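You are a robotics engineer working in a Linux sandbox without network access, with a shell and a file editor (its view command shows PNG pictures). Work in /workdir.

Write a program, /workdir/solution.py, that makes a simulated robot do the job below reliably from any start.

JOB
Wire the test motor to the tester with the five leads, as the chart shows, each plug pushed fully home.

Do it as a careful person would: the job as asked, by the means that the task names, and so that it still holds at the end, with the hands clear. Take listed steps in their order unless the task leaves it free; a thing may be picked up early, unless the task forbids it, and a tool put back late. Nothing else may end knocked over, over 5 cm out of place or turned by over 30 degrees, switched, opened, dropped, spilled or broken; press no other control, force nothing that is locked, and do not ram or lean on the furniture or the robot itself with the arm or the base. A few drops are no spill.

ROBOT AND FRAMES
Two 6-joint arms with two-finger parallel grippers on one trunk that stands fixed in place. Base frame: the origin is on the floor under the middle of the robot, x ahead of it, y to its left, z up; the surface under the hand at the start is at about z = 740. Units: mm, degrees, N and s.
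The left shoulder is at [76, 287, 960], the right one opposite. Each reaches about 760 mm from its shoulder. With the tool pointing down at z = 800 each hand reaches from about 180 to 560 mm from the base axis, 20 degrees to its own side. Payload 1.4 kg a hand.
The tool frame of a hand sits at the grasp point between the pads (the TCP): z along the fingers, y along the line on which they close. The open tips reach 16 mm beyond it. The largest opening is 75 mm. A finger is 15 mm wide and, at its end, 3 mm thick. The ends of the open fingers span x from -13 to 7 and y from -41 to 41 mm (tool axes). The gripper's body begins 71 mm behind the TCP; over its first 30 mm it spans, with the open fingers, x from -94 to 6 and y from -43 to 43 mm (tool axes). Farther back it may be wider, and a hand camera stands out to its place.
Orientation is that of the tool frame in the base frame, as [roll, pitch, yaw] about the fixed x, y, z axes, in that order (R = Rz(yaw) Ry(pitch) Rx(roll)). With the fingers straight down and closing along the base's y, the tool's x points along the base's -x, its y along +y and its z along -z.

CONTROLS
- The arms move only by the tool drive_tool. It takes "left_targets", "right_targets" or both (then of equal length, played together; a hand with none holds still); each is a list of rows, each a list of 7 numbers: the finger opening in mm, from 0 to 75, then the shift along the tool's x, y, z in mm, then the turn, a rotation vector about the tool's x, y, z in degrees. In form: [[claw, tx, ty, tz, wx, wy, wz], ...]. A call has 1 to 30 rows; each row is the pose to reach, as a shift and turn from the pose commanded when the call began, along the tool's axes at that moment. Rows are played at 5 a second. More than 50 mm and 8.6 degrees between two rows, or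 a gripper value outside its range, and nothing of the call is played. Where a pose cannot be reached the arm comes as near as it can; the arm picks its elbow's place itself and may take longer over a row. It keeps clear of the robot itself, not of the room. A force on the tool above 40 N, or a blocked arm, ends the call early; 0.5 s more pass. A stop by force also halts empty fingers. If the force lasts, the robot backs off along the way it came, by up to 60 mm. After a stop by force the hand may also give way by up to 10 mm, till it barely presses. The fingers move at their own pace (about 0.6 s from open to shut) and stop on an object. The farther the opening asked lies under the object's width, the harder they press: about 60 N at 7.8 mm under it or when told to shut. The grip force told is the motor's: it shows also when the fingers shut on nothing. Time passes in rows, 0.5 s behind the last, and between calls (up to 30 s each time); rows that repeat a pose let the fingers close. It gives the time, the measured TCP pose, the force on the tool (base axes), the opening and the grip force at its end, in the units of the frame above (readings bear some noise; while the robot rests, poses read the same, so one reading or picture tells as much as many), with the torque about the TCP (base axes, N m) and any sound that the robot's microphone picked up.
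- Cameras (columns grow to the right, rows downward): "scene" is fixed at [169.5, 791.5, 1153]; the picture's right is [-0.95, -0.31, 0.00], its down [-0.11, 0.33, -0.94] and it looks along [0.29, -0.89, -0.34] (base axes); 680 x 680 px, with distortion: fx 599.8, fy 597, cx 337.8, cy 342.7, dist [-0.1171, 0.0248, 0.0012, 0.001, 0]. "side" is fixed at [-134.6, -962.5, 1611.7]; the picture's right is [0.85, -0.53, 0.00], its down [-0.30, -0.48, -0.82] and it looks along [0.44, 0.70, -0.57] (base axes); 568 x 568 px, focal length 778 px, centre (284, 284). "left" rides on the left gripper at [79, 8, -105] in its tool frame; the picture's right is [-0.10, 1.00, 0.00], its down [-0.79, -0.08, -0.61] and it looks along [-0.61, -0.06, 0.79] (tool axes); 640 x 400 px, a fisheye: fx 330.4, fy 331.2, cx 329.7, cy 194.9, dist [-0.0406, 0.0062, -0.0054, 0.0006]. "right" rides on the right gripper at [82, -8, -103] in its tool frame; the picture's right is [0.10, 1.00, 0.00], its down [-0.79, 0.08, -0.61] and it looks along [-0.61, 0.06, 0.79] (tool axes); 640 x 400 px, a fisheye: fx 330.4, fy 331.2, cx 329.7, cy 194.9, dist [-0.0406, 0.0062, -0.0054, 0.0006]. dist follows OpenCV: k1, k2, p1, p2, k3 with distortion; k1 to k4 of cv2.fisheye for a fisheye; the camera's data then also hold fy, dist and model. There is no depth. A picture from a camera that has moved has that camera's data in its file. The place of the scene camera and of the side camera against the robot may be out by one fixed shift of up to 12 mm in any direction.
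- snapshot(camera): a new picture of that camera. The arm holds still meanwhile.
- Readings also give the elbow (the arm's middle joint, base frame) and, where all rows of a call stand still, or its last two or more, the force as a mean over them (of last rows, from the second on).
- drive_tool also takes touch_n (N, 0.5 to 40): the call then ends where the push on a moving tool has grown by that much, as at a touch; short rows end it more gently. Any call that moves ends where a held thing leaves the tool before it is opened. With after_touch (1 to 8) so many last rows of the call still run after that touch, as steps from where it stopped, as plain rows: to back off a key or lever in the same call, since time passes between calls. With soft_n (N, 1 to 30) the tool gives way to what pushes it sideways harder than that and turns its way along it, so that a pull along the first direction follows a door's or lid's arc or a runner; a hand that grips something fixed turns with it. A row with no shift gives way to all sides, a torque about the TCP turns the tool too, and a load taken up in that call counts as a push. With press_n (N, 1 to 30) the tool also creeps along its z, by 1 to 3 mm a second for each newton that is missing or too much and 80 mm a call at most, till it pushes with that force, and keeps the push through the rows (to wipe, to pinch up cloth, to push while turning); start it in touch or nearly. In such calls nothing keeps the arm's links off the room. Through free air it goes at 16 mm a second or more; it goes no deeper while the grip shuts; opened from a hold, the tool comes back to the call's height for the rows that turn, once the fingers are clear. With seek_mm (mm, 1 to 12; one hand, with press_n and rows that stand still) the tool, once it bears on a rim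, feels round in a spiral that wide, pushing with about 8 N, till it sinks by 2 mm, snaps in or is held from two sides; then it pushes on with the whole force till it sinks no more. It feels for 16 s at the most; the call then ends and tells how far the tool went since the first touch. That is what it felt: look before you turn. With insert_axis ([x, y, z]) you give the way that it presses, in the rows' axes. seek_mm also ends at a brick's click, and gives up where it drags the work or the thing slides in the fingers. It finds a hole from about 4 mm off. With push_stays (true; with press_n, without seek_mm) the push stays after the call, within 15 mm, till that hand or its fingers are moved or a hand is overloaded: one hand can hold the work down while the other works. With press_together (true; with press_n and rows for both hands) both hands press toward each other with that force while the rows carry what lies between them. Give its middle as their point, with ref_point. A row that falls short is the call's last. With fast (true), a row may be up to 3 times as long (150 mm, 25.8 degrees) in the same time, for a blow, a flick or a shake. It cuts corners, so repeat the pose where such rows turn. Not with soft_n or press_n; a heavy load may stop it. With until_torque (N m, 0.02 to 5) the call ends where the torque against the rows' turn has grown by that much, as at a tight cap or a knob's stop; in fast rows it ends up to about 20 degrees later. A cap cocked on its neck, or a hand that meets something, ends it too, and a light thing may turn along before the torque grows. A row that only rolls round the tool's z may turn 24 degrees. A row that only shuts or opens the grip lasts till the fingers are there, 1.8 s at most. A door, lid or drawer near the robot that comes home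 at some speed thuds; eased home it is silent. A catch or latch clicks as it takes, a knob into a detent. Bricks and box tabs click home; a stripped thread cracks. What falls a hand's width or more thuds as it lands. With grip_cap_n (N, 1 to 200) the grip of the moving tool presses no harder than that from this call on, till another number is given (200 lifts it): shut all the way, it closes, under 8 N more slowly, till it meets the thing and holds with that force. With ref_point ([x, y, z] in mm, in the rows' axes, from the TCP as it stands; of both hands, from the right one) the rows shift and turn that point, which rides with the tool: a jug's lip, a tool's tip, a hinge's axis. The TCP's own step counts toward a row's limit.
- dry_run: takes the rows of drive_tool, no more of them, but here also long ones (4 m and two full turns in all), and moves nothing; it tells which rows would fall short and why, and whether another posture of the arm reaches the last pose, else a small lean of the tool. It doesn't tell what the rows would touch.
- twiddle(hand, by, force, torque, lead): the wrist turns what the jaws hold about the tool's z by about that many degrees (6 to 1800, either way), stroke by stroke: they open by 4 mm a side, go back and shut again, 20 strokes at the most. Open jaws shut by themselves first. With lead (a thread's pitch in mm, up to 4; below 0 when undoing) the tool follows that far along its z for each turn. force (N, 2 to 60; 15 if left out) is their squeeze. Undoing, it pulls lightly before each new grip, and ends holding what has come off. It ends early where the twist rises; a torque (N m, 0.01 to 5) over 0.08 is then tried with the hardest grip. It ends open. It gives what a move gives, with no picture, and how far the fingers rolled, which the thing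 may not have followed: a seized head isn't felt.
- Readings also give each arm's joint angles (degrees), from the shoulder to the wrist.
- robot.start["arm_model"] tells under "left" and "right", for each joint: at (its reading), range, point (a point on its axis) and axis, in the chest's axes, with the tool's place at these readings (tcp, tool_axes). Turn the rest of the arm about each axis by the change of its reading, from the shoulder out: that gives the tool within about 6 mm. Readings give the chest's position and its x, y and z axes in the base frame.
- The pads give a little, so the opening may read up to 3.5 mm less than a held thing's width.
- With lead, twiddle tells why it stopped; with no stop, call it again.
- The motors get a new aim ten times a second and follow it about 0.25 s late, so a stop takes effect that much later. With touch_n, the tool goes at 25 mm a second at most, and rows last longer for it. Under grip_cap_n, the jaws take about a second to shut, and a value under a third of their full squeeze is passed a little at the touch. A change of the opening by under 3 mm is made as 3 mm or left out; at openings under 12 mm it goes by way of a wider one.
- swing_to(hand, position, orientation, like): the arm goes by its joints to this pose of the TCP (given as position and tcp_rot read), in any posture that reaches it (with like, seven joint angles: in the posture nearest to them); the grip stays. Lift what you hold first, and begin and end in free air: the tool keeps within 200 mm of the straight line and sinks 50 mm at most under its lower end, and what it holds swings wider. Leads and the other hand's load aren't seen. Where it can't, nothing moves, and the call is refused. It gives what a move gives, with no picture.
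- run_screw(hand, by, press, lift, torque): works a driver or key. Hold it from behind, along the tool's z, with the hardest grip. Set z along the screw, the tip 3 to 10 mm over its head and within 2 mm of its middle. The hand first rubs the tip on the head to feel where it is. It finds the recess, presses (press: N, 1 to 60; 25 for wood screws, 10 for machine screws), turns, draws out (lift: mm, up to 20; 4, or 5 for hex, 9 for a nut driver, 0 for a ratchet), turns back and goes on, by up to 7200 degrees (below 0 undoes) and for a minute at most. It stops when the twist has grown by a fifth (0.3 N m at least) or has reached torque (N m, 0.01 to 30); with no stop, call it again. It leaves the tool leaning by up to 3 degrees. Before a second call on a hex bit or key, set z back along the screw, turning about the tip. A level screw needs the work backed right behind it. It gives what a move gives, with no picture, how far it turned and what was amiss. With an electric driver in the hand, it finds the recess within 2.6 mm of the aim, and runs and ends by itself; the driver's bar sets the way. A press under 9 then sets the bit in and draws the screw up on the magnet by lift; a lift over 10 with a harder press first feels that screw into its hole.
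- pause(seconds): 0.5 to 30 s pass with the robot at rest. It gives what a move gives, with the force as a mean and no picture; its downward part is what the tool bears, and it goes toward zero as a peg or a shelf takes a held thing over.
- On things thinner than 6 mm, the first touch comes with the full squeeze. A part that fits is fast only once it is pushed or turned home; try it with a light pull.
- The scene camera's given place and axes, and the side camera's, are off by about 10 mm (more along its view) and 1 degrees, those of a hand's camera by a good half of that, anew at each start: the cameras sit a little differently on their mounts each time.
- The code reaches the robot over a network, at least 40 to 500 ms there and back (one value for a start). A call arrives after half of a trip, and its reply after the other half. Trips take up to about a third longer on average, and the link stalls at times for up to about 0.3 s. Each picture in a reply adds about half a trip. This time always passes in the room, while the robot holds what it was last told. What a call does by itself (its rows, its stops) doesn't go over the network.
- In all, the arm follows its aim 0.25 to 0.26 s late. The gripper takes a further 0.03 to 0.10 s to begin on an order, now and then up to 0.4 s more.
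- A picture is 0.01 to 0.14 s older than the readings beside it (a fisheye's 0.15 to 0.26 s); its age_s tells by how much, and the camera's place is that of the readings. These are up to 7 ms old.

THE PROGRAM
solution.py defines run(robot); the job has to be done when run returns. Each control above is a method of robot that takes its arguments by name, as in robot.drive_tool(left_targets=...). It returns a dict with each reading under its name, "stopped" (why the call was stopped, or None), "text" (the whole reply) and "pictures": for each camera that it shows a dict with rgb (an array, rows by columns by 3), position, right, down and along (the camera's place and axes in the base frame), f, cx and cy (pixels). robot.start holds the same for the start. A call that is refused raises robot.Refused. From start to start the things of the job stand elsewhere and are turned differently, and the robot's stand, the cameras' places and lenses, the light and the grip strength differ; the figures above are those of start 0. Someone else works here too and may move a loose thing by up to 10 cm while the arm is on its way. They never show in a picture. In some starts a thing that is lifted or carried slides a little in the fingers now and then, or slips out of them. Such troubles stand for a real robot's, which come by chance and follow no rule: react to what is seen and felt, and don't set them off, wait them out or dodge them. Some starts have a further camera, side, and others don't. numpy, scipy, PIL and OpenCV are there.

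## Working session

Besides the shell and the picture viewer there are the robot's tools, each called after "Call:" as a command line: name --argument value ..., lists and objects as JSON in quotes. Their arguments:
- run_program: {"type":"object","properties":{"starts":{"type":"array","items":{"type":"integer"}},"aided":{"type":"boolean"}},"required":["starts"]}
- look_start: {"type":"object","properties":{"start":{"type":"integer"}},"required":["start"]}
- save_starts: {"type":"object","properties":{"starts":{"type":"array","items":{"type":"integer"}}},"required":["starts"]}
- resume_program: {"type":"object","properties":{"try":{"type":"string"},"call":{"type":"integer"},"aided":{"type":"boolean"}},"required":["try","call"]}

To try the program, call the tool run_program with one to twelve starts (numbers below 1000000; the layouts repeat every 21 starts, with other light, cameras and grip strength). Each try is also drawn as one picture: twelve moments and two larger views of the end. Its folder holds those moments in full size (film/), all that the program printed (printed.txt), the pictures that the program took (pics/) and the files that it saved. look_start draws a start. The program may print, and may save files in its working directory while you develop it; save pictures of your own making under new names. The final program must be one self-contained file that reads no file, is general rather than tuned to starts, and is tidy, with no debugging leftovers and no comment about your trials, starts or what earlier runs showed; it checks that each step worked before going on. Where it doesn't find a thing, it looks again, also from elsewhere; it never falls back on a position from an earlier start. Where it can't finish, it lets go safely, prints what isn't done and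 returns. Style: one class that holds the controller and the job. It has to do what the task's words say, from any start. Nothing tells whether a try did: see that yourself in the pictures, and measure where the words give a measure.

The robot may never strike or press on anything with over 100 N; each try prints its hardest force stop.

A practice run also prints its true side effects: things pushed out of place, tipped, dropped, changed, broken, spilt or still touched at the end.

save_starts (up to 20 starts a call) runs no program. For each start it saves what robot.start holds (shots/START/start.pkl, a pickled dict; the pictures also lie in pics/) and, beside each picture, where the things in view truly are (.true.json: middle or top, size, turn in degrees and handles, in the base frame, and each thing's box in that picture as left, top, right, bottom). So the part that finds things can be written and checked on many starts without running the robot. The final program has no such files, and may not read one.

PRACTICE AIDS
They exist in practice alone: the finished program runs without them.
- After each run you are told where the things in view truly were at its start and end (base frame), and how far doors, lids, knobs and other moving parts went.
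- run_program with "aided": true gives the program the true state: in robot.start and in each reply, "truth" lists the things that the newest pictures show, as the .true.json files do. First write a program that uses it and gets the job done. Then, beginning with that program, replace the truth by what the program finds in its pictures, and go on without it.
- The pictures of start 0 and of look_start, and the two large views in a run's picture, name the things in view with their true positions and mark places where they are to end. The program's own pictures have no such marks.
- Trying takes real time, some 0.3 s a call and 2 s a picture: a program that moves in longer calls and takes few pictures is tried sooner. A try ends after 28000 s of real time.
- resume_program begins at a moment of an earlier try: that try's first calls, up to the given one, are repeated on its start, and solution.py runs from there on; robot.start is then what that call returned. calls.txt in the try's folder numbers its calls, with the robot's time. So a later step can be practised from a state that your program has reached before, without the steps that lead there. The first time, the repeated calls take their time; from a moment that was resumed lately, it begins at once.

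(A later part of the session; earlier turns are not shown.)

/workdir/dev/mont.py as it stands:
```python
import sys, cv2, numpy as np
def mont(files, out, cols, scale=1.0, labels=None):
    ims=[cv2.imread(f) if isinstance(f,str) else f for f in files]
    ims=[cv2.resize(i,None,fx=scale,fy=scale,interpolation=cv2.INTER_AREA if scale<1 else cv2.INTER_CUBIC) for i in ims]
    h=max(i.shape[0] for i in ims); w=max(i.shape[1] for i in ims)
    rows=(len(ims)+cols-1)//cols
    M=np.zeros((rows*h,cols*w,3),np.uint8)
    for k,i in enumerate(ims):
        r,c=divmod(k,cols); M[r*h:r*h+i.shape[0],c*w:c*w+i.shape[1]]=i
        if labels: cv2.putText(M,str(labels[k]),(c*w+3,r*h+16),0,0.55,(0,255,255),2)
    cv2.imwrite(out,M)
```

Call:
run_program --starts '[405,373,412,413,414,415,416,417,418,419,420,421]' --aided false

```text
start 405: the program ran to its end; ended at 1020 s after 598 calls; force stops 0; side effects: none; picture: runs/056_start405/film.png
truly, at the start (base frame, mm): brown lead middle [500.0, -168.0, 742.0]; brown plug middle [523.0, 103.0, 746.0], turned -10.0 degrees; brown plug middle [487.0, -441.0, 746.0], turned -156.0 degrees; blue lead middle [293.0, 4.0, 742.0]; blue plug middle [297.0, 278.0, 746.0], turned -15.0 degrees; blue plug middle [288.0, -270.0, 746.0], turned -165.0 degrees; green lead middle [485.0, 11.0, 743.0]; green plug middle [537.0, 279.0, 746.0], turned -13.0 degrees; green plug middle [435.0, -259.0, 746.0], turned 173.0 degrees; red lead middle [329.0, -100.0, 742.0]; red plug middle [329.0, 174.0, 746.0], turned -44.0 degrees; red plug middle [329.0, -374.0, 746.0], turned -144.0 degrees; yellow lead middle [435.0, 46.0, 742.0]; yellow plug middle [379.0, 313.0, 746.0], turned -155.0 degrees; yellow plug middle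 [489.0, -222.0, 746.0], turned 4.0 degrees
truly, at the end (base frame, mm): brown lead middle [406.0, 4.0, 758.0]; brown plug middle [519.0, 175.0, 785.0], turned 90.0 degrees; brown plug middle [519.0, -142.0, 785.0], turned 91.0 degrees; blue lead middle [387.0, -9.0, 760.0]; blue plug middle [519.0, 130.0, 785.0], turned 84.0 degrees; blue plug middle [519.0, -97.0, 785.0], turned -85.0 degrees; green lead middle [408.0, -94.0, 757.0]; green plug middle [519.0, 85.0, 785.0], turned 90.0 degrees; green plug middle [519.0, -277.0, 785.0], turned -88.0 degrees; red lead middle [389.0, -99.0, 759.0]; red plug middle [519.0, 40.0, 785.0], turned -92.0 degrees; red plug middle [519.0, -232.0, 785.0], turned 112.0 degrees; yellow lead middle [404.0, -39.0, 760.0]; yellow plug middle [519.0, -5.0, 785.0], turned -80.0 degrees; yellow plug middle [519.0, -187.0, 785.0], turned 82.0 degrees; yellow t-shirt middle [525.0, -686.0, 775.0], its own corners (two of the hem, then the upper outer ends) [[530.0, -606.0, 742.0], [548.0, -682.0, 741.0], [427.0, -703.0, 741.0], [598.0, -626.0, 743.0]], the middle of its top edge [472.0, -778.0, 742.0], 17% lying open

start 373: the program ran to its end; ended at 953 s after 461 calls; force stops 0; side effects: none; picture: runs/056_start373/film.png
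truly, at the start (base frame, mm): brown lead middle [507.0, -58.0, 742.0]; brown plug middle [511.0, 215.0, 746.0], turned -19.0 degrees; brown plug middle [519.0, -332.0, 746.0], turned -19.0 degrees; blue lead middle [330.0, -205.0, 742.0]; blue plug middle [316.0, 68.0, 746.0], turned -11.0 degrees; blue plug middle [344.0, -479.0, 746.0], turned -161.0 degrees; green lead middle [473.0, -162.0, 742.0]; green plug middle [446.0, 111.0, 746.0], turned -3.0 degrees; green plug middle [500.0, -435.0, 746.0], turned -158.0 degrees; red lead middle [279.0, -30.0, 742.0]; red plug middle [277.0, 244.0, 746.0], turned -44.0 degrees; red plug middle [281.0, -304.0, 746.0], turned -144.0 degrees; yellow lead middle [395.0, -160.0, 742.0]; yellow plug middle [399.0, 114.0, 746.0], turned -164.0 degrees; yellow plug middle [389.0, -434.0, 746.0], turned -13.0 degrees
truly, at the end (base frame, mm): brown lead middle [400.0, -32.0, 757.0]; brown plug middle [519.0, 125.0, 785.0], turned -90.0 degrees; brown plug middle [519.0, -192.0, 785.0], turned 90.0 degrees; blue lead middle [383.0, -34.0, 759.0]; blue plug middle [519.0, 80.0, 785.0], turned -95.0 degrees; blue plug middle [519.0, -147.0, 785.0], turned 98.0 degrees; green lead middle [409.0, -146.0, 757.0]; green plug middle [519.0, 35.0, 785.0], turned -91.0 degrees; green plug middle [519.0, -327.0, 785.0], turned 98.0 degrees; red lead middle [390.0, -136.0, 758.0]; red plug middle [519.0, -10.0, 785.0], turned 88.0 degrees; red plug middle [519.0, -282.0, 785.0], turned 87.0 degrees; yellow lead middle [386.0, -171.0, 758.0]; yellow plug middle [519.0, -55.0, 785.0], turned 135.0 degrees; yellow plug middle [519.0, -237.0, 785.0], turned 93.0 degrees; yellow t-shirt middle [525.0, -736.0, 775.0], its own corners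 (two of the hem, then the upper outer ends) [[530.0, -656.0, 742.0], [548.0, -732.0, 741.0], [427.0, -753.0, 741.0], [598.0, -676.0, 743.0]], the middle of its top edge [472.0, -828.0, 742.0], 17% lying open

start 412: the program ran to its end; ended at 1308 s after 787 calls; force stops 0; side effects: none; picture: runs/056_start412/film.png
truly, at the start (base frame, mm): brown lead middle [497.0, -62.0, 743.0]; brown plug middle [490.0, 211.0, 746.0], turned -1.0 degrees; brown plug middle [494.0, -334.0, 746.0], turned 179.0 degrees; blue lead middle [282.0, -73.0, 742.0]; blue plug middle [279.0, 201.0, 746.0], turned -10.0 degrees; blue plug middle [284.0, -347.0, 746.0], turned -167.0 degrees; green lead middle [487.0, 34.0, 742.0]; green plug middle [547.0, 299.0, 746.0], turned -18.0 degrees; green plug middle [472.0, -230.0, 746.0], turned 11.0 degrees; red lead middle [365.0, -137.0, 743.0]; red plug middle [308.0, 121.0, 746.0], turned 30.0 degrees; red plug middle [387.0, -404.0, 746.0], turned -168.0 degrees; yellow lead middle [364.0, 13.0, 743.0]; yellow plug middle [329.0, 282.0, 746.0], turned -173.0 degrees; yellow plug middle [390.0, -257.0, 746.0], turned 1.0 degrees
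truly, at the end (base frame, mm): brown lead middle [397.0, 0.0, 762.0]; brown plug middle [519.0, 175.0, 785.0], turned -91.0 degrees; brown plug middle [519.0, -142.0, 785.0], turned -89.0 degrees; blue lead middle [391.0, -2.0, 759.0]; blue plug middle [519.0, 130.0, 785.0], turned -91.0 degrees; blue plug middle [519.0, -97.0, 785.0], turned 90.0 degrees; green lead middle [408.0, -93.0, 756.0]; green plug middle [519.0, 85.0, 785.0], turned 88.0 degrees; green plug middle [519.0, -277.0, 785.0], turned 67.0 degrees; red lead middle [390.0, -104.0, 759.0]; red plug middle [519.0, 40.0, 785.0], turned -90.0 degrees; red plug middle [519.0, -232.0, 785.0], turned 104.0 degrees; yellow lead middle [378.0, -101.0, 760.0]; yellow plug middle [519.0, -5.0, 785.0], turned 4.0 degrees; yellow plug middle [519.0, -187.0, 785.0], turned 87.0 degrees; yellow t-shirt middle [525.0, -686.0, 775.0], its own corners (two of the hem, then the upper outer ends) [[530.0, -606.0, 742.0], [548.0, -682.0, 741.0], [427.0, -703.0, 741.0], [598.0, -626.0, 743.0]], the middle of its top edge [472.0, -778.0, 742.0], 17% lying open

start 413: the program ran to its end; ended at 1440 s after 798 calls; force stops 0; side effects: none; picture: runs/056_start413/film.png
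truly, at the start (base frame, mm): brown lead middle [462.0, -63.0, 743.0]; brown plug middle [414.0, 206.0, 746.0], turned -1.0 degrees; brown plug middle [522.0, -330.0, 746.0], turned -177.0 degrees; blue lead middle [292.0, -169.0, 742.0]; blue plug middle [282.0, 105.0, 746.0], turned -12.0 degrees; blue plug middle [302.0, -442.0, 746.0], turned -162.0 degrees; green lead middle [495.0, -198.0, 742.0]; green plug middle [499.0, 76.0, 746.0], turned -7.0 degrees; green plug middle [491.0, -472.0, 746.0], turned -165.0 degrees; red lead middle [319.0, 21.0, 742.0]; red plug middle [286.0, 293.0, 746.0], turned -37.0 degrees; red plug middle [352.0, -251.0, 746.0], turned -137.0 degrees; yellow lead middle [371.0, -144.0, 742.0]; yellow plug middle [368.0, 130.0, 746.0], turned -162.0 degrees; yellow plug middle [373.0, -418.0, 746.0], turned -11.0 degrees
truly, at the end (base frame, mm): brown lead middle [398.0, -39.0, 758.0]; brown plug middle [519.0, 125.0, 785.0], turned 119.0 degrees; brown plug middle [519.0, -192.0, 785.0], turned 91.0 degrees; blue lead middle [384.0, -37.0, 759.0]; blue plug middle [519.0, 80.0, 785.0], turned -124.0 degrees; blue plug middle [519.0, -147.0, 785.0], turned 90.0 degrees; green lead middle [408.0, -146.0, 757.0]; green plug middle [519.0, 35.0, 785.0], turned 95.0 degrees; green plug middle [519.0, -327.0, 785.0], turned 93.0 degrees; red lead middle [389.0, -148.0, 760.0]; red plug middle [519.0, -10.0, 785.0], turned 81.0 degrees; red plug middle [519.0, -282.0, 785.0], turned -59.0 degrees; yellow lead middle [379.0, -159.0, 759.0]; yellow plug middle [519.0, -55.0, 785.0], turned 97.0 degrees; yellow plug middle [519.0, -237.0, 785.0], turned 154.0 degrees; yellow t-shirt middle [525.0, -736.0, 775.0], its own corners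 (two of the hem, then the upper outer ends) [[530.0, -656.0, 742.0], [548.0, -732.0, 741.0], [427.0, -753.0, 741.0], [598.0, -676.0, 743.0]], the middle of its top edge [472.0, -828.0, 742.0], 17% lying open

start 414: the program ran to its end; ended at 1819 s after 864 calls; force stops 2, the hardest at 40 N; side effects: none; picture: runs/056_start414/film.png
truly, at the start (base frame, mm): brown lead middle [366.0, -91.0, 743.0]; brown plug middle [359.0, 183.0, 746.0], turned -178.0 degrees; brown plug middle [368.0, -365.0, 746.0], turned -2.0 degrees; blue lead middle [255.0, -80.0, 742.0]; blue plug middle [250.0, 194.0, 746.0], turned -10.0 degrees; blue plug middle [261.0, -354.0, 746.0], turned -166.0 degrees; green lead middle [467.0, 35.0, 742.0]; green plug middle [493.0, 307.0, 746.0], turned -21.0 degrees; green plug middle [446.0, -238.0, 746.0], turned -170.0 degrees; red lead middle [365.0, 81.0, 742.0]; red plug middle [431.0, 347.0, 746.0], turned -23.0 degrees; red plug middle [296.0, -184.0, 746.0], turned -175.0 degrees; yellow lead middle [297.0, 70.0, 743.0]; yellow plug middle [266.0, 335.0, 746.0], turned -172.0 degrees; yellow plug middle [358.0, -187.0, 746.0], turned 10.0 degrees
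truly, at the end (base frame, mm): brown lead middle [388.0, -28.0, 755.0]; brown plug middle [469.0, 175.0, 785.0], turned -95.0 degrees; brown plug middle [469.0, -142.0, 785.0], turned 90.0 degrees; blue lead middle [339.0, 28.0, 758.0]; blue plug middle [469.0, 130.0, 785.0], turned -44.0 degrees; blue plug middle [469.0, -97.0, 785.0], turned 89.0 degrees; green lead middle [445.0, -60.0, 760.0]; green plug middle [469.0, 85.0, 785.0], turned -90.0 degrees; green plug middle [469.0, -277.0, 785.0], turned 87.0 degrees; red lead middle [342.0, -75.0, 761.0]; red plug middle [469.0, 40.0, 785.0], turned 91.0 degrees; red plug middle [469.0, -232.0, 785.0], turned -82.0 degrees; yellow lead middle [332.0, -94.0, 759.0]; yellow plug middle [469.0, -5.0, 785.0], turned 89.0 degrees; yellow plug middle [469.0, -187.0, 785.0], turned 86.0 degrees; yellow t-shirt middle [475.0, -686.0, 775.0], its own corners (two of the hem, then the upper outer ends) [[480.0, -606.0, 742.0], [498.0, -681.0, 741.0], [377.0, -703.0, 741.0], [548.0, -626.0, 743.0]], the middle of its top edge [423.0, -778.0, 742.0], 17% lying open

start 415: the program ran to its end; ended at 815 s after 456 calls; force stops 0; side effects: none; picture: runs/056_start415/film.png
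truly, at the start (base frame, mm): brown lead middle [507.0, -58.0, 742.0]; brown plug middle [511.0, 215.0, 746.0], turned -19.0 degrees; brown plug middle [519.0, -332.0, 746.0], turned -19.0 degrees; blue lead middle [330.0, -205.0, 742.0]; blue plug middle [316.0, 68.0, 746.0], turned -11.0 degrees; blue plug middle [344.0, -479.0, 746.0], turned -161.0 degrees; green lead middle [473.0, -162.0, 742.0]; green plug middle [446.0, 111.0, 746.0], turned -3.0 degrees; green plug middle [500.0, -435.0, 746.0], turned -158.0 degrees; red lead middle [279.0, -30.0, 742.0]; red plug middle [277.0, 244.0, 746.0], turned -44.0 degrees; red plug middle [281.0, -304.0, 746.0], turned -144.0 degrees; yellow lead middle [395.0, -160.0, 742.0]; yellow plug middle [399.0, 114.0, 746.0], turned -164.0 degrees; yellow plug middle [389.0, -434.0, 746.0], turned -13.0 degrees
truly, at the end (base frame, mm): brown lead middle [400.0, -36.0, 756.0]; brown plug middle [519.0, 125.0, 785.0], turned 99.0 degrees; brown plug middle [519.0, -192.0, 785.0], turned 90.0 degrees; blue lead middle [384.0, -38.0, 759.0]; blue plug middle [519.0, 80.0, 785.0], turned -94.0 degrees; blue plug middle [519.0, -147.0, 785.0], turned 95.0 degrees; green lead middle [409.0, -143.0, 757.0]; green plug middle [519.0, 35.0, 785.0], turned -92.0 degrees; green plug middle [519.0, -327.0, 785.0], turned 90.0 degrees; red lead middle [390.0, -133.0, 758.0]; red plug middle [519.0, -10.0, 785.0], turned -85.0 degrees; red plug middle [519.0, -282.0, 785.0], turned 87.0 degrees; yellow lead middle [384.0, -166.0, 758.0]; yellow plug middle [519.0, -55.0, 785.0], turned -90.0 degrees; yellow plug middle [519.0, -237.0, 785.0], turned 71.0 degrees; yellow t-shirt middle [525.0, -736.0, 775.0], its own corners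 (two of the hem, then the upper outer ends) [[530.0, -656.0, 742.0], [548.0, -732.0, 741.0], [427.0, -753.0, 741.0], [598.0, -676.0, 743.0]], the middle of its top edge [472.0, -828.0, 742.0], 17% lying open

start 416: the program ran to its end; ended at 1007 s after 579 calls; force stops 0; side effects: none; picture: runs/056_start416/film.png
truly, at the start (base frame, mm): brown lead middle [362.0, 127.0, 742.0]; brown plug middle [370.0, 400.0, 746.0], turned -26.0 degrees; brown plug middle [354.0, -147.0, 746.0], turned -39.0 degrees; blue lead middle [237.0, -7.0, 742.0]; blue plug middle [234.0, 267.0, 746.0], turned -13.0 degrees; blue plug middle [241.0, -281.0, 746.0], turned -163.0 degrees; green lead middle [438.0, 131.0, 742.0]; green plug middle [441.0, 405.0, 746.0], turned -9.0 degrees; green plug middle [436.0, -143.0, 746.0], turned -162.0 degrees; red lead middle [401.0, 51.0, 742.0]; red plug middle [414.0, 325.0, 746.0], turned -47.0 degrees; red plug middle [389.0, -222.0, 746.0], turned -147.0 degrees; yellow lead middle [311.0, -18.0, 742.0]; yellow plug middle [344.0, 254.0, 746.0], turned -170.0 degrees; yellow plug middle [278.0, -289.0, 746.0], turned -19.0 degrees
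truly, at the end (base frame, mm): brown lead middle [347.0, 113.0, 758.0]; brown plug middle [469.0, 275.0, 785.0], turned 86.0 degrees; brown plug middle [469.0, -42.0, 785.0], turned -84.0 degrees; blue lead middle [336.0, 92.0, 759.0]; blue plug middle [469.0, 230.0, 785.0], turned 96.0 degrees; blue plug middle [469.0, 3.0, 785.0], turned 81.0 degrees; green lead middle [363.0, 8.0, 756.0]; green plug middle [469.0, 185.0, 785.0], turned 90.0 degrees; green plug middle [469.0, -177.0, 785.0], turned 89.0 degrees; red lead middle [367.0, 40.0, 760.0]; red plug middle [469.0, 140.0, 785.0], turned 85.0 degrees; red plug middle [469.0, -132.0, 785.0], turned 90.0 degrees; yellow lead middle [328.0, -4.0, 760.0]; yellow plug middle [469.0, 95.0, 785.0], turned 112.0 degrees; yellow plug middle [469.0, -87.0, 785.0], turned 103.0 degrees; yellow t-shirt middle [475.0, -586.0, 775.0], its own corners (two of the hem, then the upper outer ends) [[480.0, -506.0, 742.0], [498.0, -582.0, 741.0], [377.0, -603.0, 741.0], [548.0, -526.0, 743.0]], the middle of its top edge [422.0, -678.0, 742.0], 17% lying open

start 417: the program ran to its end; ended at 1001 s after 525 calls; force stops 0; side effects: none; picture: runs/056_start417/film.png
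truly, at the start (base frame, mm): brown lead middle [423.0, -36.0, 742.0]; brown plug middle [418.0, 238.0, 746.0], turned -169.0 degrees; brown plug middle [426.0, -310.0, 747.0], turned 8.0 degrees; blue lead middle [305.0, -20.0, 742.0]; blue plug middle [312.0, 253.0, 746.0], turned -16.0 degrees; blue plug middle [298.0, -294.0, 746.0], turned -165.0 degrees; green lead middle [497.0, -19.0, 742.0]; green plug middle [477.0, 254.0, 746.0], turned -4.0 degrees; green plug middle [519.0, -292.0, 746.0], turned -158.0 degrees; red lead middle [374.0, 24.0, 742.0]; red plug middle [386.0, 297.0, 746.0], turned -24.0 degrees; red plug middle [363.0, -250.0, 746.0], turned -150.0 degrees; yellow lead middle [415.0, -168.0, 742.0]; yellow plug middle [400.0, 105.0, 746.0], turned -172.0 degrees; yellow plug middle [437.0, -441.0, 746.0], turned -8.0 degrees
truly, at the end (base frame, mm): brown lead middle [397.0, 13.0, 758.0]; brown plug middle [519.0, 175.0, 785.0], turned 82.0 degrees; brown plug middle [519.0, -142.0, 785.0], turned 90.0 degrees; blue lead middle [384.0, 12.0, 761.0]; blue plug middle [519.0, 130.0, 785.0], turned 14.0 degrees; blue plug middle [519.0, -97.0, 785.0], turned -90.0 degrees; green lead middle [410.0, -94.0, 757.0]; green plug middle [519.0, 85.0, 785.0], turned 94.0 degrees; green plug middle [519.0, -277.0, 785.0], turned 101.0 degrees; red lead middle [389.0, -84.0, 759.0]; red plug middle [519.0, 40.0, 785.0], turned 85.0 degrees; red plug middle [519.0, -232.0, 785.0], turned 98.0 degrees; yellow lead middle [378.0, -103.0, 759.0]; yellow plug middle [519.0, -5.0, 785.0], turned 90.0 degrees; yellow plug middle [519.0, -187.0, 785.0], turned 84.0 degrees; yellow t-shirt middle [525.0, -686.0, 775.0], its own corners (two of the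 hem, then the upper outer ends) [[530.0, -606.0, 742.0], [548.0, -682.0, 741.0], [427.0, -703.0, 741.0], [598.0, -626.0, 743.0]], the middle of its top edge [472.0, -778.0, 742.0], 17% lying open

start 418: the program ran to its end; ended at 1050 s after 559 calls; force stops 0; side effects: none; picture: runs/056_start418/film.png
truly, at the start (base frame, mm): brown lead middle [360.0, 131.0, 744.0]; brown plug middle [336.0, 403.0, 746.0], turned 3.0 degrees; brown plug middle [375.0, -141.0, 746.0], turned -177.0 degrees; blue lead middle [309.0, -94.0, 743.0]; blue plug middle [418.0, 145.0, 747.0], turned 41.0 degrees; blue plug middle [260.0, -363.0, 746.0], turned 179.0 degrees; green lead middle [457.0, -86.0, 742.0]; green plug middle [450.0, 188.0, 746.0], turned -5.0 degrees; green plug middle [465.0, -360.0, 746.0], turned -160.0 degrees; red lead middle [345.0, 89.0, 745.0]; red plug middle [404.0, 353.0, 746.0], turned 167.0 degrees; red plug middle [272.0, -172.0, 746.0], turned -5.0 degrees; yellow lead middle [348.0, 11.0, 747.0]; yellow plug middle [358.0, 285.0, 746.0], turned 6.0 degrees; yellow plug middle [322.0, -261.0, 746.0], turned 176.0 degrees
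truly, at the end (base frame, mm): brown lead middle [387.0, 64.0, 769.0]; brown plug middle [469.0, 225.0, 785.0], turned -90.0 degrees; brown plug middle [469.0, -92.0, 785.0], turned -90.0 degrees; blue lead middle [350.0, 17.0, 761.0]; blue plug middle [469.0, 180.0, 785.0], turned 72.0 degrees; blue plug middle [469.0, -47.0, 785.0], turned -90.0 degrees; green lead middle [365.0, -57.0, 760.0]; green plug middle [469.0, 135.0, 785.0], turned -89.0 degrees; green plug middle [469.0, -227.0, 785.0], turned 93.0 degrees; red lead middle [361.0, -8.0, 762.0]; red plug middle [469.0, 90.0, 785.0], turned 90.0 degrees; red plug middle [469.0, -182.0, 785.0], turned 89.0 degrees; yellow lead middle [347.0, -33.0, 758.0]; yellow plug middle [469.0, 45.0, 785.0], turned -91.0 degrees; yellow plug middle [469.0, -137.0, 785.0], turned -90.0 degrees; yellow t-shirt middle [475.0, -636.0, 775.0], its own corners (two of the hem, then the upper outer ends) [[480.0, -556.0, 742.0], [498.0, -631.0, 741.0], [377.0, -653.0, 741.0], [548.0, -576.0, 743.0]], the middle of its top edge [423.0, -728.0, 742.0], 17% lying open

start 419: the program ran to its end; ended at 834 s after 490 calls; force stops 0; side effects: none; picture: runs/056_start419/film.png
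truly, at the start (base frame, mm): brown lead middle [496.0, -130.0, 742.0]; brown plug middle [495.0, 144.0, 746.0], turned -25.0 degrees; brown plug middle [495.0, -404.0, 746.0], turned -156.0 degrees; blue lead middle [295.0, -42.0, 742.0]; blue plug middle [296.0, 232.0, 746.0], turned -14.0 degrees; blue plug middle [295.0, -316.0, 746.0], turned -164.0 degrees; green lead middle [454.0, -66.0, 742.0]; green plug middle [461.0, 208.0, 746.0], turned -9.0 degrees; green plug middle [484.0, -335.0, 746.0], turned 15.0 degrees; red lead middle [350.0, -38.0, 742.0]; red plug middle [353.0, 236.0, 746.0], turned -45.0 degrees; red plug middle [348.0, -312.0, 746.0], turned -145.0 degrees; yellow lead middle [403.0, -157.0, 742.0]; yellow plug middle [362.0, 113.0, 746.0], turned -162.0 degrees; yellow plug middle [445.0, -428.0, 746.0], turned 9.0 degrees
truly, at the end (base frame, mm): brown lead middle [411.0, -11.0, 759.0]; brown plug middle [519.0, 175.0, 785.0], turned 93.0 degrees; brown plug middle [519.0, -142.0, 785.0], turned 94.0 degrees; blue lead middle [385.0, 14.0, 759.0]; blue plug middle [519.0, 130.0, 785.0], turned 90.0 degrees; blue plug middle [519.0, -97.0, 785.0], turned -91.0 degrees; green lead middle [414.0, -82.0, 755.0]; green plug middle [519.0, 85.0, 785.0], turned -91.0 degrees; green plug middle [519.0, -277.0, 785.0], turned -82.0 degrees; red lead middle [394.0, -68.0, 760.0]; red plug middle [519.0, 40.0, 785.0], turned 83.0 degrees; red plug middle [519.0, -232.0, 785.0], turned -88.0 degrees; yellow lead middle [383.0, -121.0, 758.0]; yellow plug middle [519.0, -5.0, 785.0], turned -147.0 degrees; yellow plug middle [519.0, -187.0, 785.0], turned 94.0 degrees; yellow t-shirt middle [525.0, -686.0, 775.0], its own corners (two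 of the hem, then the upper outer ends) [[530.0, -606.0, 742.0], [548.0, -681.0, 741.0], [427.0, -703.0, 741.0], [598.0, -626.0, 743.0]], the middle of its top edge [473.0, -778.0, 742.0], 17% lying open

start 420: the program ran to its end; ended at 701 s after 437 calls; force stops 0; side effects: none; picture: runs/056_start420/film.png
truly, at the start (base frame, mm): brown lead middle [423.0, -13.0, 742.0]; brown plug middle [426.0, 261.0, 746.0], turned -20.0 degrees; brown plug middle [421.0, -287.0, 746.0], turned -18.0 degrees; blue lead middle [363.0, -181.0, 743.0]; blue plug middle [283.0, 81.0, 747.0], turned -167.0 degrees; blue plug middle [430.0, -447.0, 746.0], turned 7.0 degrees; green lead middle [480.0, -40.0, 742.0]; green plug middle [472.0, 234.0, 746.0], turned -4.0 degrees; green plug middle [488.0, -314.0, 746.0], turned -166.0 degrees; red lead middle [315.0, 58.0, 742.0]; red plug middle [316.0, 331.0, 746.0], turned -149.0 degrees; red plug middle [322.0, -215.0, 746.0], turned 2.0 degrees; yellow lead middle [402.0, 74.0, 743.0]; yellow plug middle [408.0, 347.0, 746.0], turned -158.0 degrees; yellow plug middle [456.0, -188.0, 747.0], turned 122.0 degrees; yellow t-shirt middle [525.0, -686.0, 775.0], its own corners (two of the hem, then the upper outer ends) [[530.0, -606.0, 742.0], [548.0, -681.0, 741.0], [427.0, -703.0, 741.0], [598.0, -626.0, 743.0]], the middle of its top edge [473.0, -778.0, 742.0], 17% lying open
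truly, at the end (base frame, mm): brown lead middle [397.0, 10.0, 759.0]; brown plug middle [519.0, 175.0, 785.0], turned -71.0 degrees; brown plug middle [519.0, -142.0, 785.0], turned -19.0 degrees; blue lead middle [391.0, -15.0, 760.0]; blue plug middle [519.0, 130.0, 785.0], turned 91.0 degrees; blue plug middle [519.0, -97.0, 785.0], turned 94.0 degrees; green lead middle [410.0, -98.0, 757.0]; green plug middle [519.0, 85.0, 785.0], turned 90.0 degrees; green plug middle [519.0, -277.0, 785.0], turned 75.0 degrees; red lead middle [389.0, -90.0, 758.0]; red plug middle [519.0, 40.0, 785.0], turned 90.0 degrees; red plug middle [519.0, -232.0, 785.0], turned 90.0 degrees; yellow lead middle [393.0, -60.0, 759.0]; yellow plug middle [519.0, -5.0, 785.0], turned 88.0 degrees; yellow plug middle [519.0, -187.0, 785.0], turned 85.0 degrees; yellow t-shirt middle [525.0, -686.0, 775.0], its own corners (two of the hem, then the upper outer ends) [[530.0, -606.0, 742.0], [548.0, -681.0, 741.0], [427.0, -703.0, 741.0], [598.0, -626.0, 743.0]], the middle of its top edge [473.0, -778.0, 742.0], 17% lying open

start 421: the program ran to its end; ended at 951 s after 483 calls; force stops 0; side effects: none; picture: runs/056_start421/film.png
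truly, at the start (base frame, mm): brown lead middle [444.0, 2.0, 743.0]; brown plug middle [462.0, 275.0, 746.0], turned -45.0 degrees; brown plug middle [408.0, -269.0, 747.0], turned 76.0 degrees; blue lead middle [294.0, -87.0, 742.0]; blue plug middle [303.0, 186.0, 746.0], turned -16.0 degrees; blue plug middle [286.0, -361.0, 746.0], turned -165.0 degrees; green lead middle [507.0, -137.0, 742.0]; green plug middle [486.0, 137.0, 746.0], turned -4.0 degrees; green plug middle [528.0, -410.0, 746.0], turned -158.0 degrees; red lead middle [428.0, -93.0, 742.0]; red plug middle [426.0, 180.0, 746.0], turned -2.0 degrees; red plug middle [437.0, -365.0, 746.0], turned -169.0 degrees; yellow lead middle [382.0, -165.0, 742.0]; yellow plug middle [373.0, 109.0, 746.0], turned -168.0 degrees; yellow plug middle [390.0, -439.0, 746.0], turned -6.0 degrees
truly, at the end (base frame, mm): brown lead middle [398.0, -39.0, 758.0]; brown plug middle [519.0, 125.0, 785.0], turned 89.0 degrees; brown plug middle [519.0, -192.0, 785.0], turned -87.0 degrees; blue lead middle [384.0, -37.0, 760.0]; blue plug middle [519.0, 80.0, 785.0], turned -84.0 degrees; blue plug middle [519.0, -147.0, 785.0], turned 92.0 degrees; green lead middle [416.0, -133.0, 760.0]; green plug middle [519.0, 35.0, 785.0], turned 90.0 degrees; green plug middle [519.0, -327.0, 785.0], turned 90.0 degrees; red lead middle [391.0, -138.0, 759.0]; red plug middle [519.0, -10.0, 785.0], turned -70.0 degrees; red plug middle [519.0, -282.0, 785.0], turned 92.0 degrees; yellow lead middle [381.0, -158.0, 758.0]; yellow plug middle [519.0, -55.0, 785.0], turned 130.0 degrees; yellow plug middle [519.0, -237.0, 785.0], turned 120.0 degrees; yellow t-shirt middle [525.0, -736.0, 775.0], its own corners (two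 of the hem, then the upper outer ends) [[530.0, -656.0, 742.0], [548.0, -732.0, 741.0], [427.0, -753.0, 741.0], [598.0, -676.0, 743.0]], the middle of its top edge [472.0, -828.0, 742.0], 17% lying open
```

```bash
cd /workdir; for d in runs/056_*; do echo "$d: $(wc -c < $d/printed.txt) bytes printed $(cat $d/printed.txt | head -3)"; cmp -s $d/solution.py solution.py || echo DIFFERENT; done; cd dev; python3 - <<'EOF'
from off import *
import os
ds=sorted(glob.glob('/workdir/runs/056_*'))
mont([cv2.resize(cv2.imread(sorted(glob.glob(d+'/film/*.png'))[-1]),(480,480)) for d in ds],'/workdir/view/b.png',4,0.85,[d[-3:] for d in ds])
EOF
cd ..; grep -n -i "open(\|pickle\|truth\|imwrite\|debug\|trial" solution.py; grep -n "print(" solution.py; grep -n "^import\|^from" solution.py
```

```text
runs/056_start373: 0 bytes printed 
runs/056_start405: 0 bytes printed 
runs/056_start412: 0 bytes printed 
runs/056_start413: 0 bytes printed 
runs/056_start414: 0 bytes printed 
runs/056_start415: 0 bytes printed 
runs/056_start416: 0 bytes printed 
runs/056_start417: 0 bytes printed 
runs/056_start418: 0 bytes printed 
runs/056_start419: 0 bytes printed 
runs/056_start420: 0 bytes printed 
runs/056_start421: 0 bytes printed 
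1784:                print(f"Not done: socket {index + 1} from the left on the {panel} has no plug fully home.")
1786:            print(f"Not done: no lead is plugged in, as {trouble}.")
2:import itertools
3:from collections import Counter, defaultdict
4:from contextlib import suppress
5:from types import SimpleNamespace
7:import cv2
8:import numpy as np
9:from scipy.optimize import least_squares, linear_sum_assignment
10:from scipy.sparse.csgraph import dijkstra
11:from scipy.spatial.distance import cdist
12:from scipy.spatial.transform import Rotation
```

View /workdir/view/b.png

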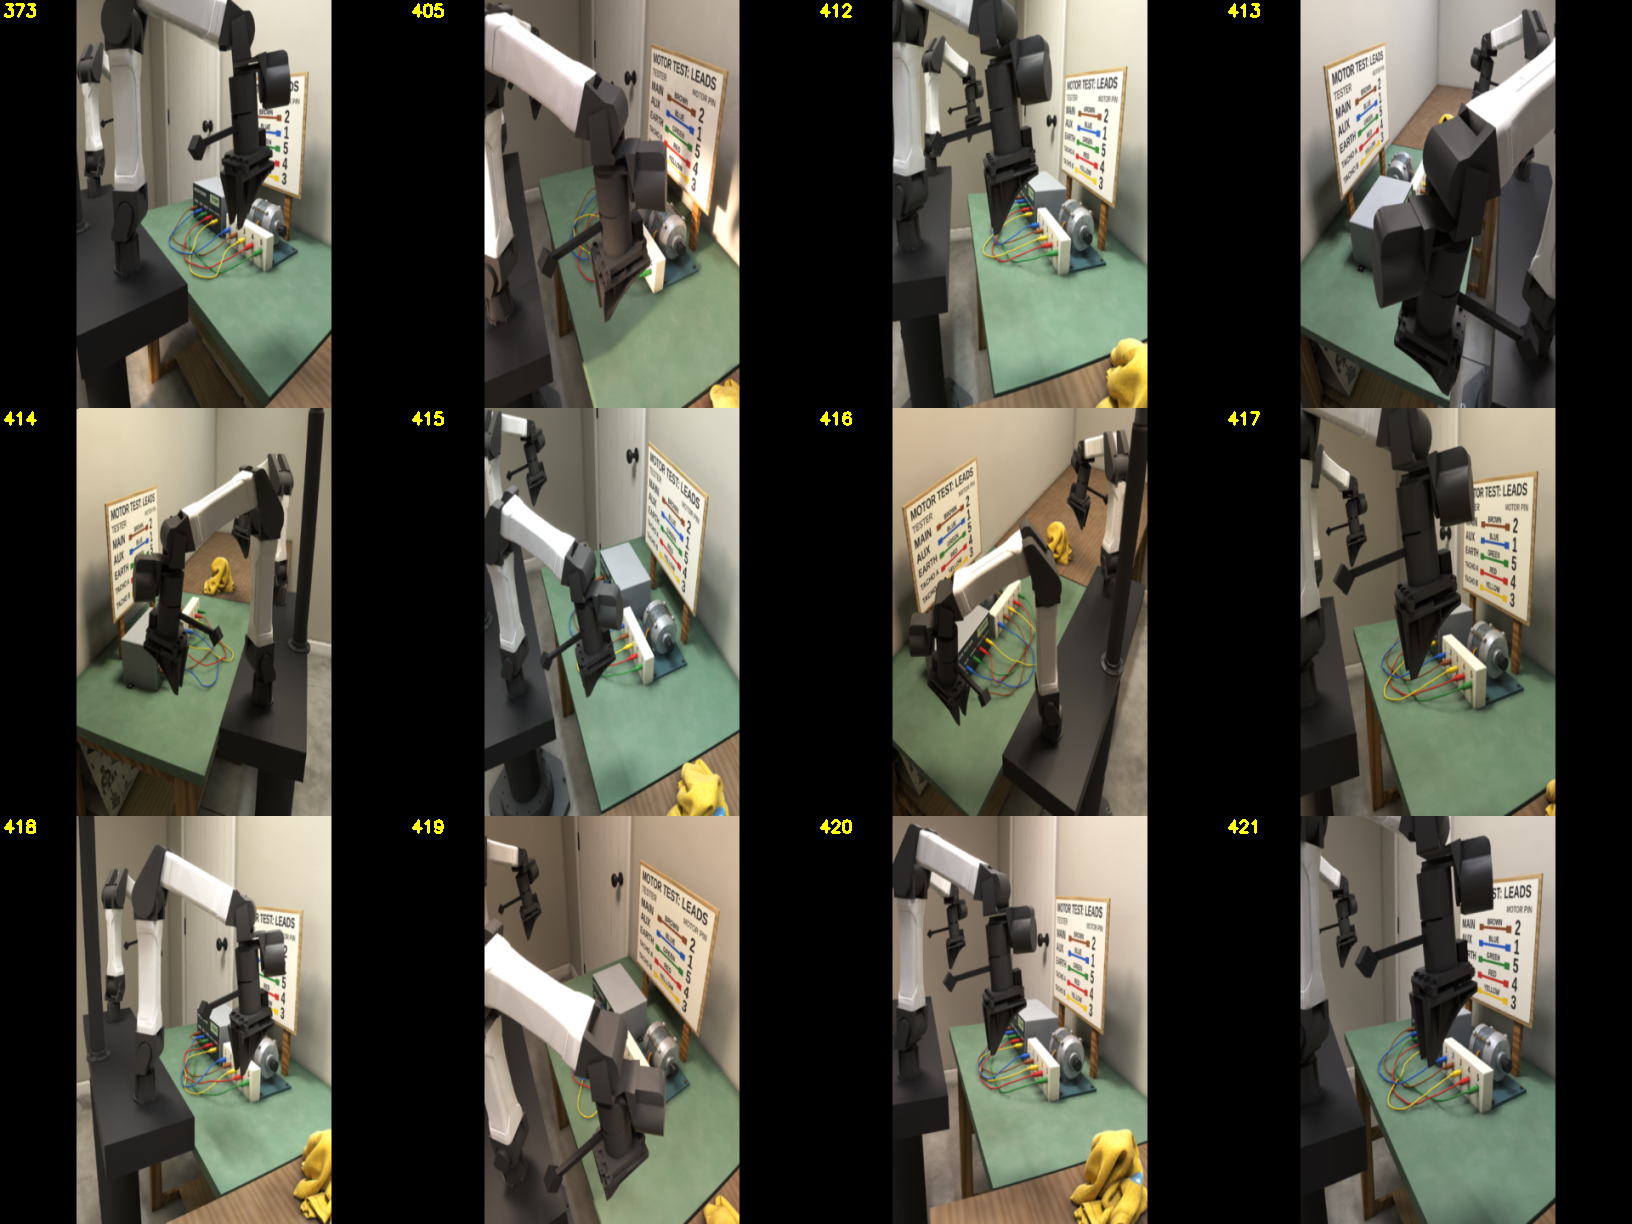

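View /workdir/runs/056_start414/film.png

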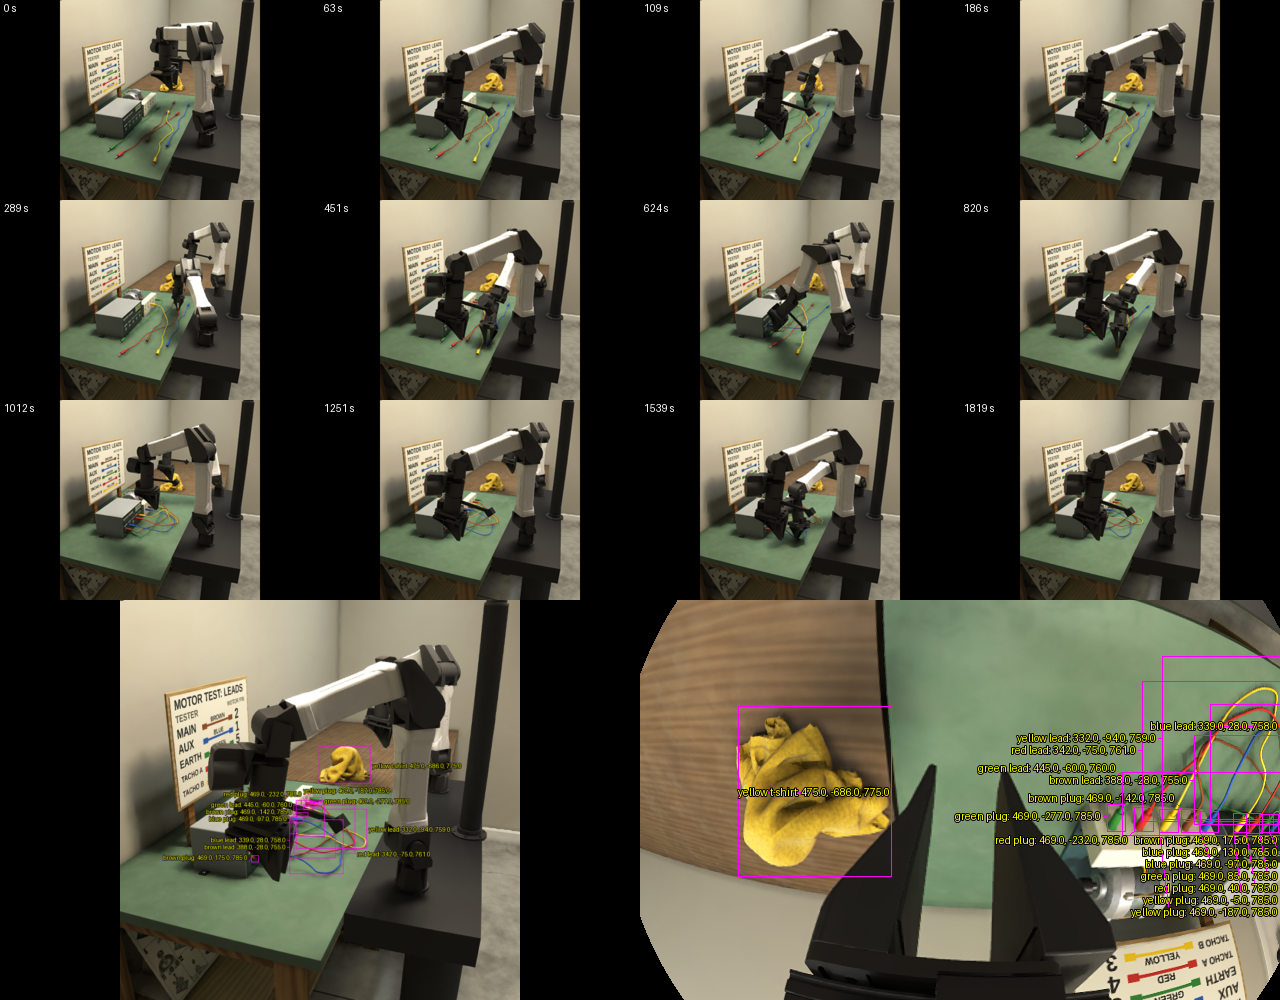

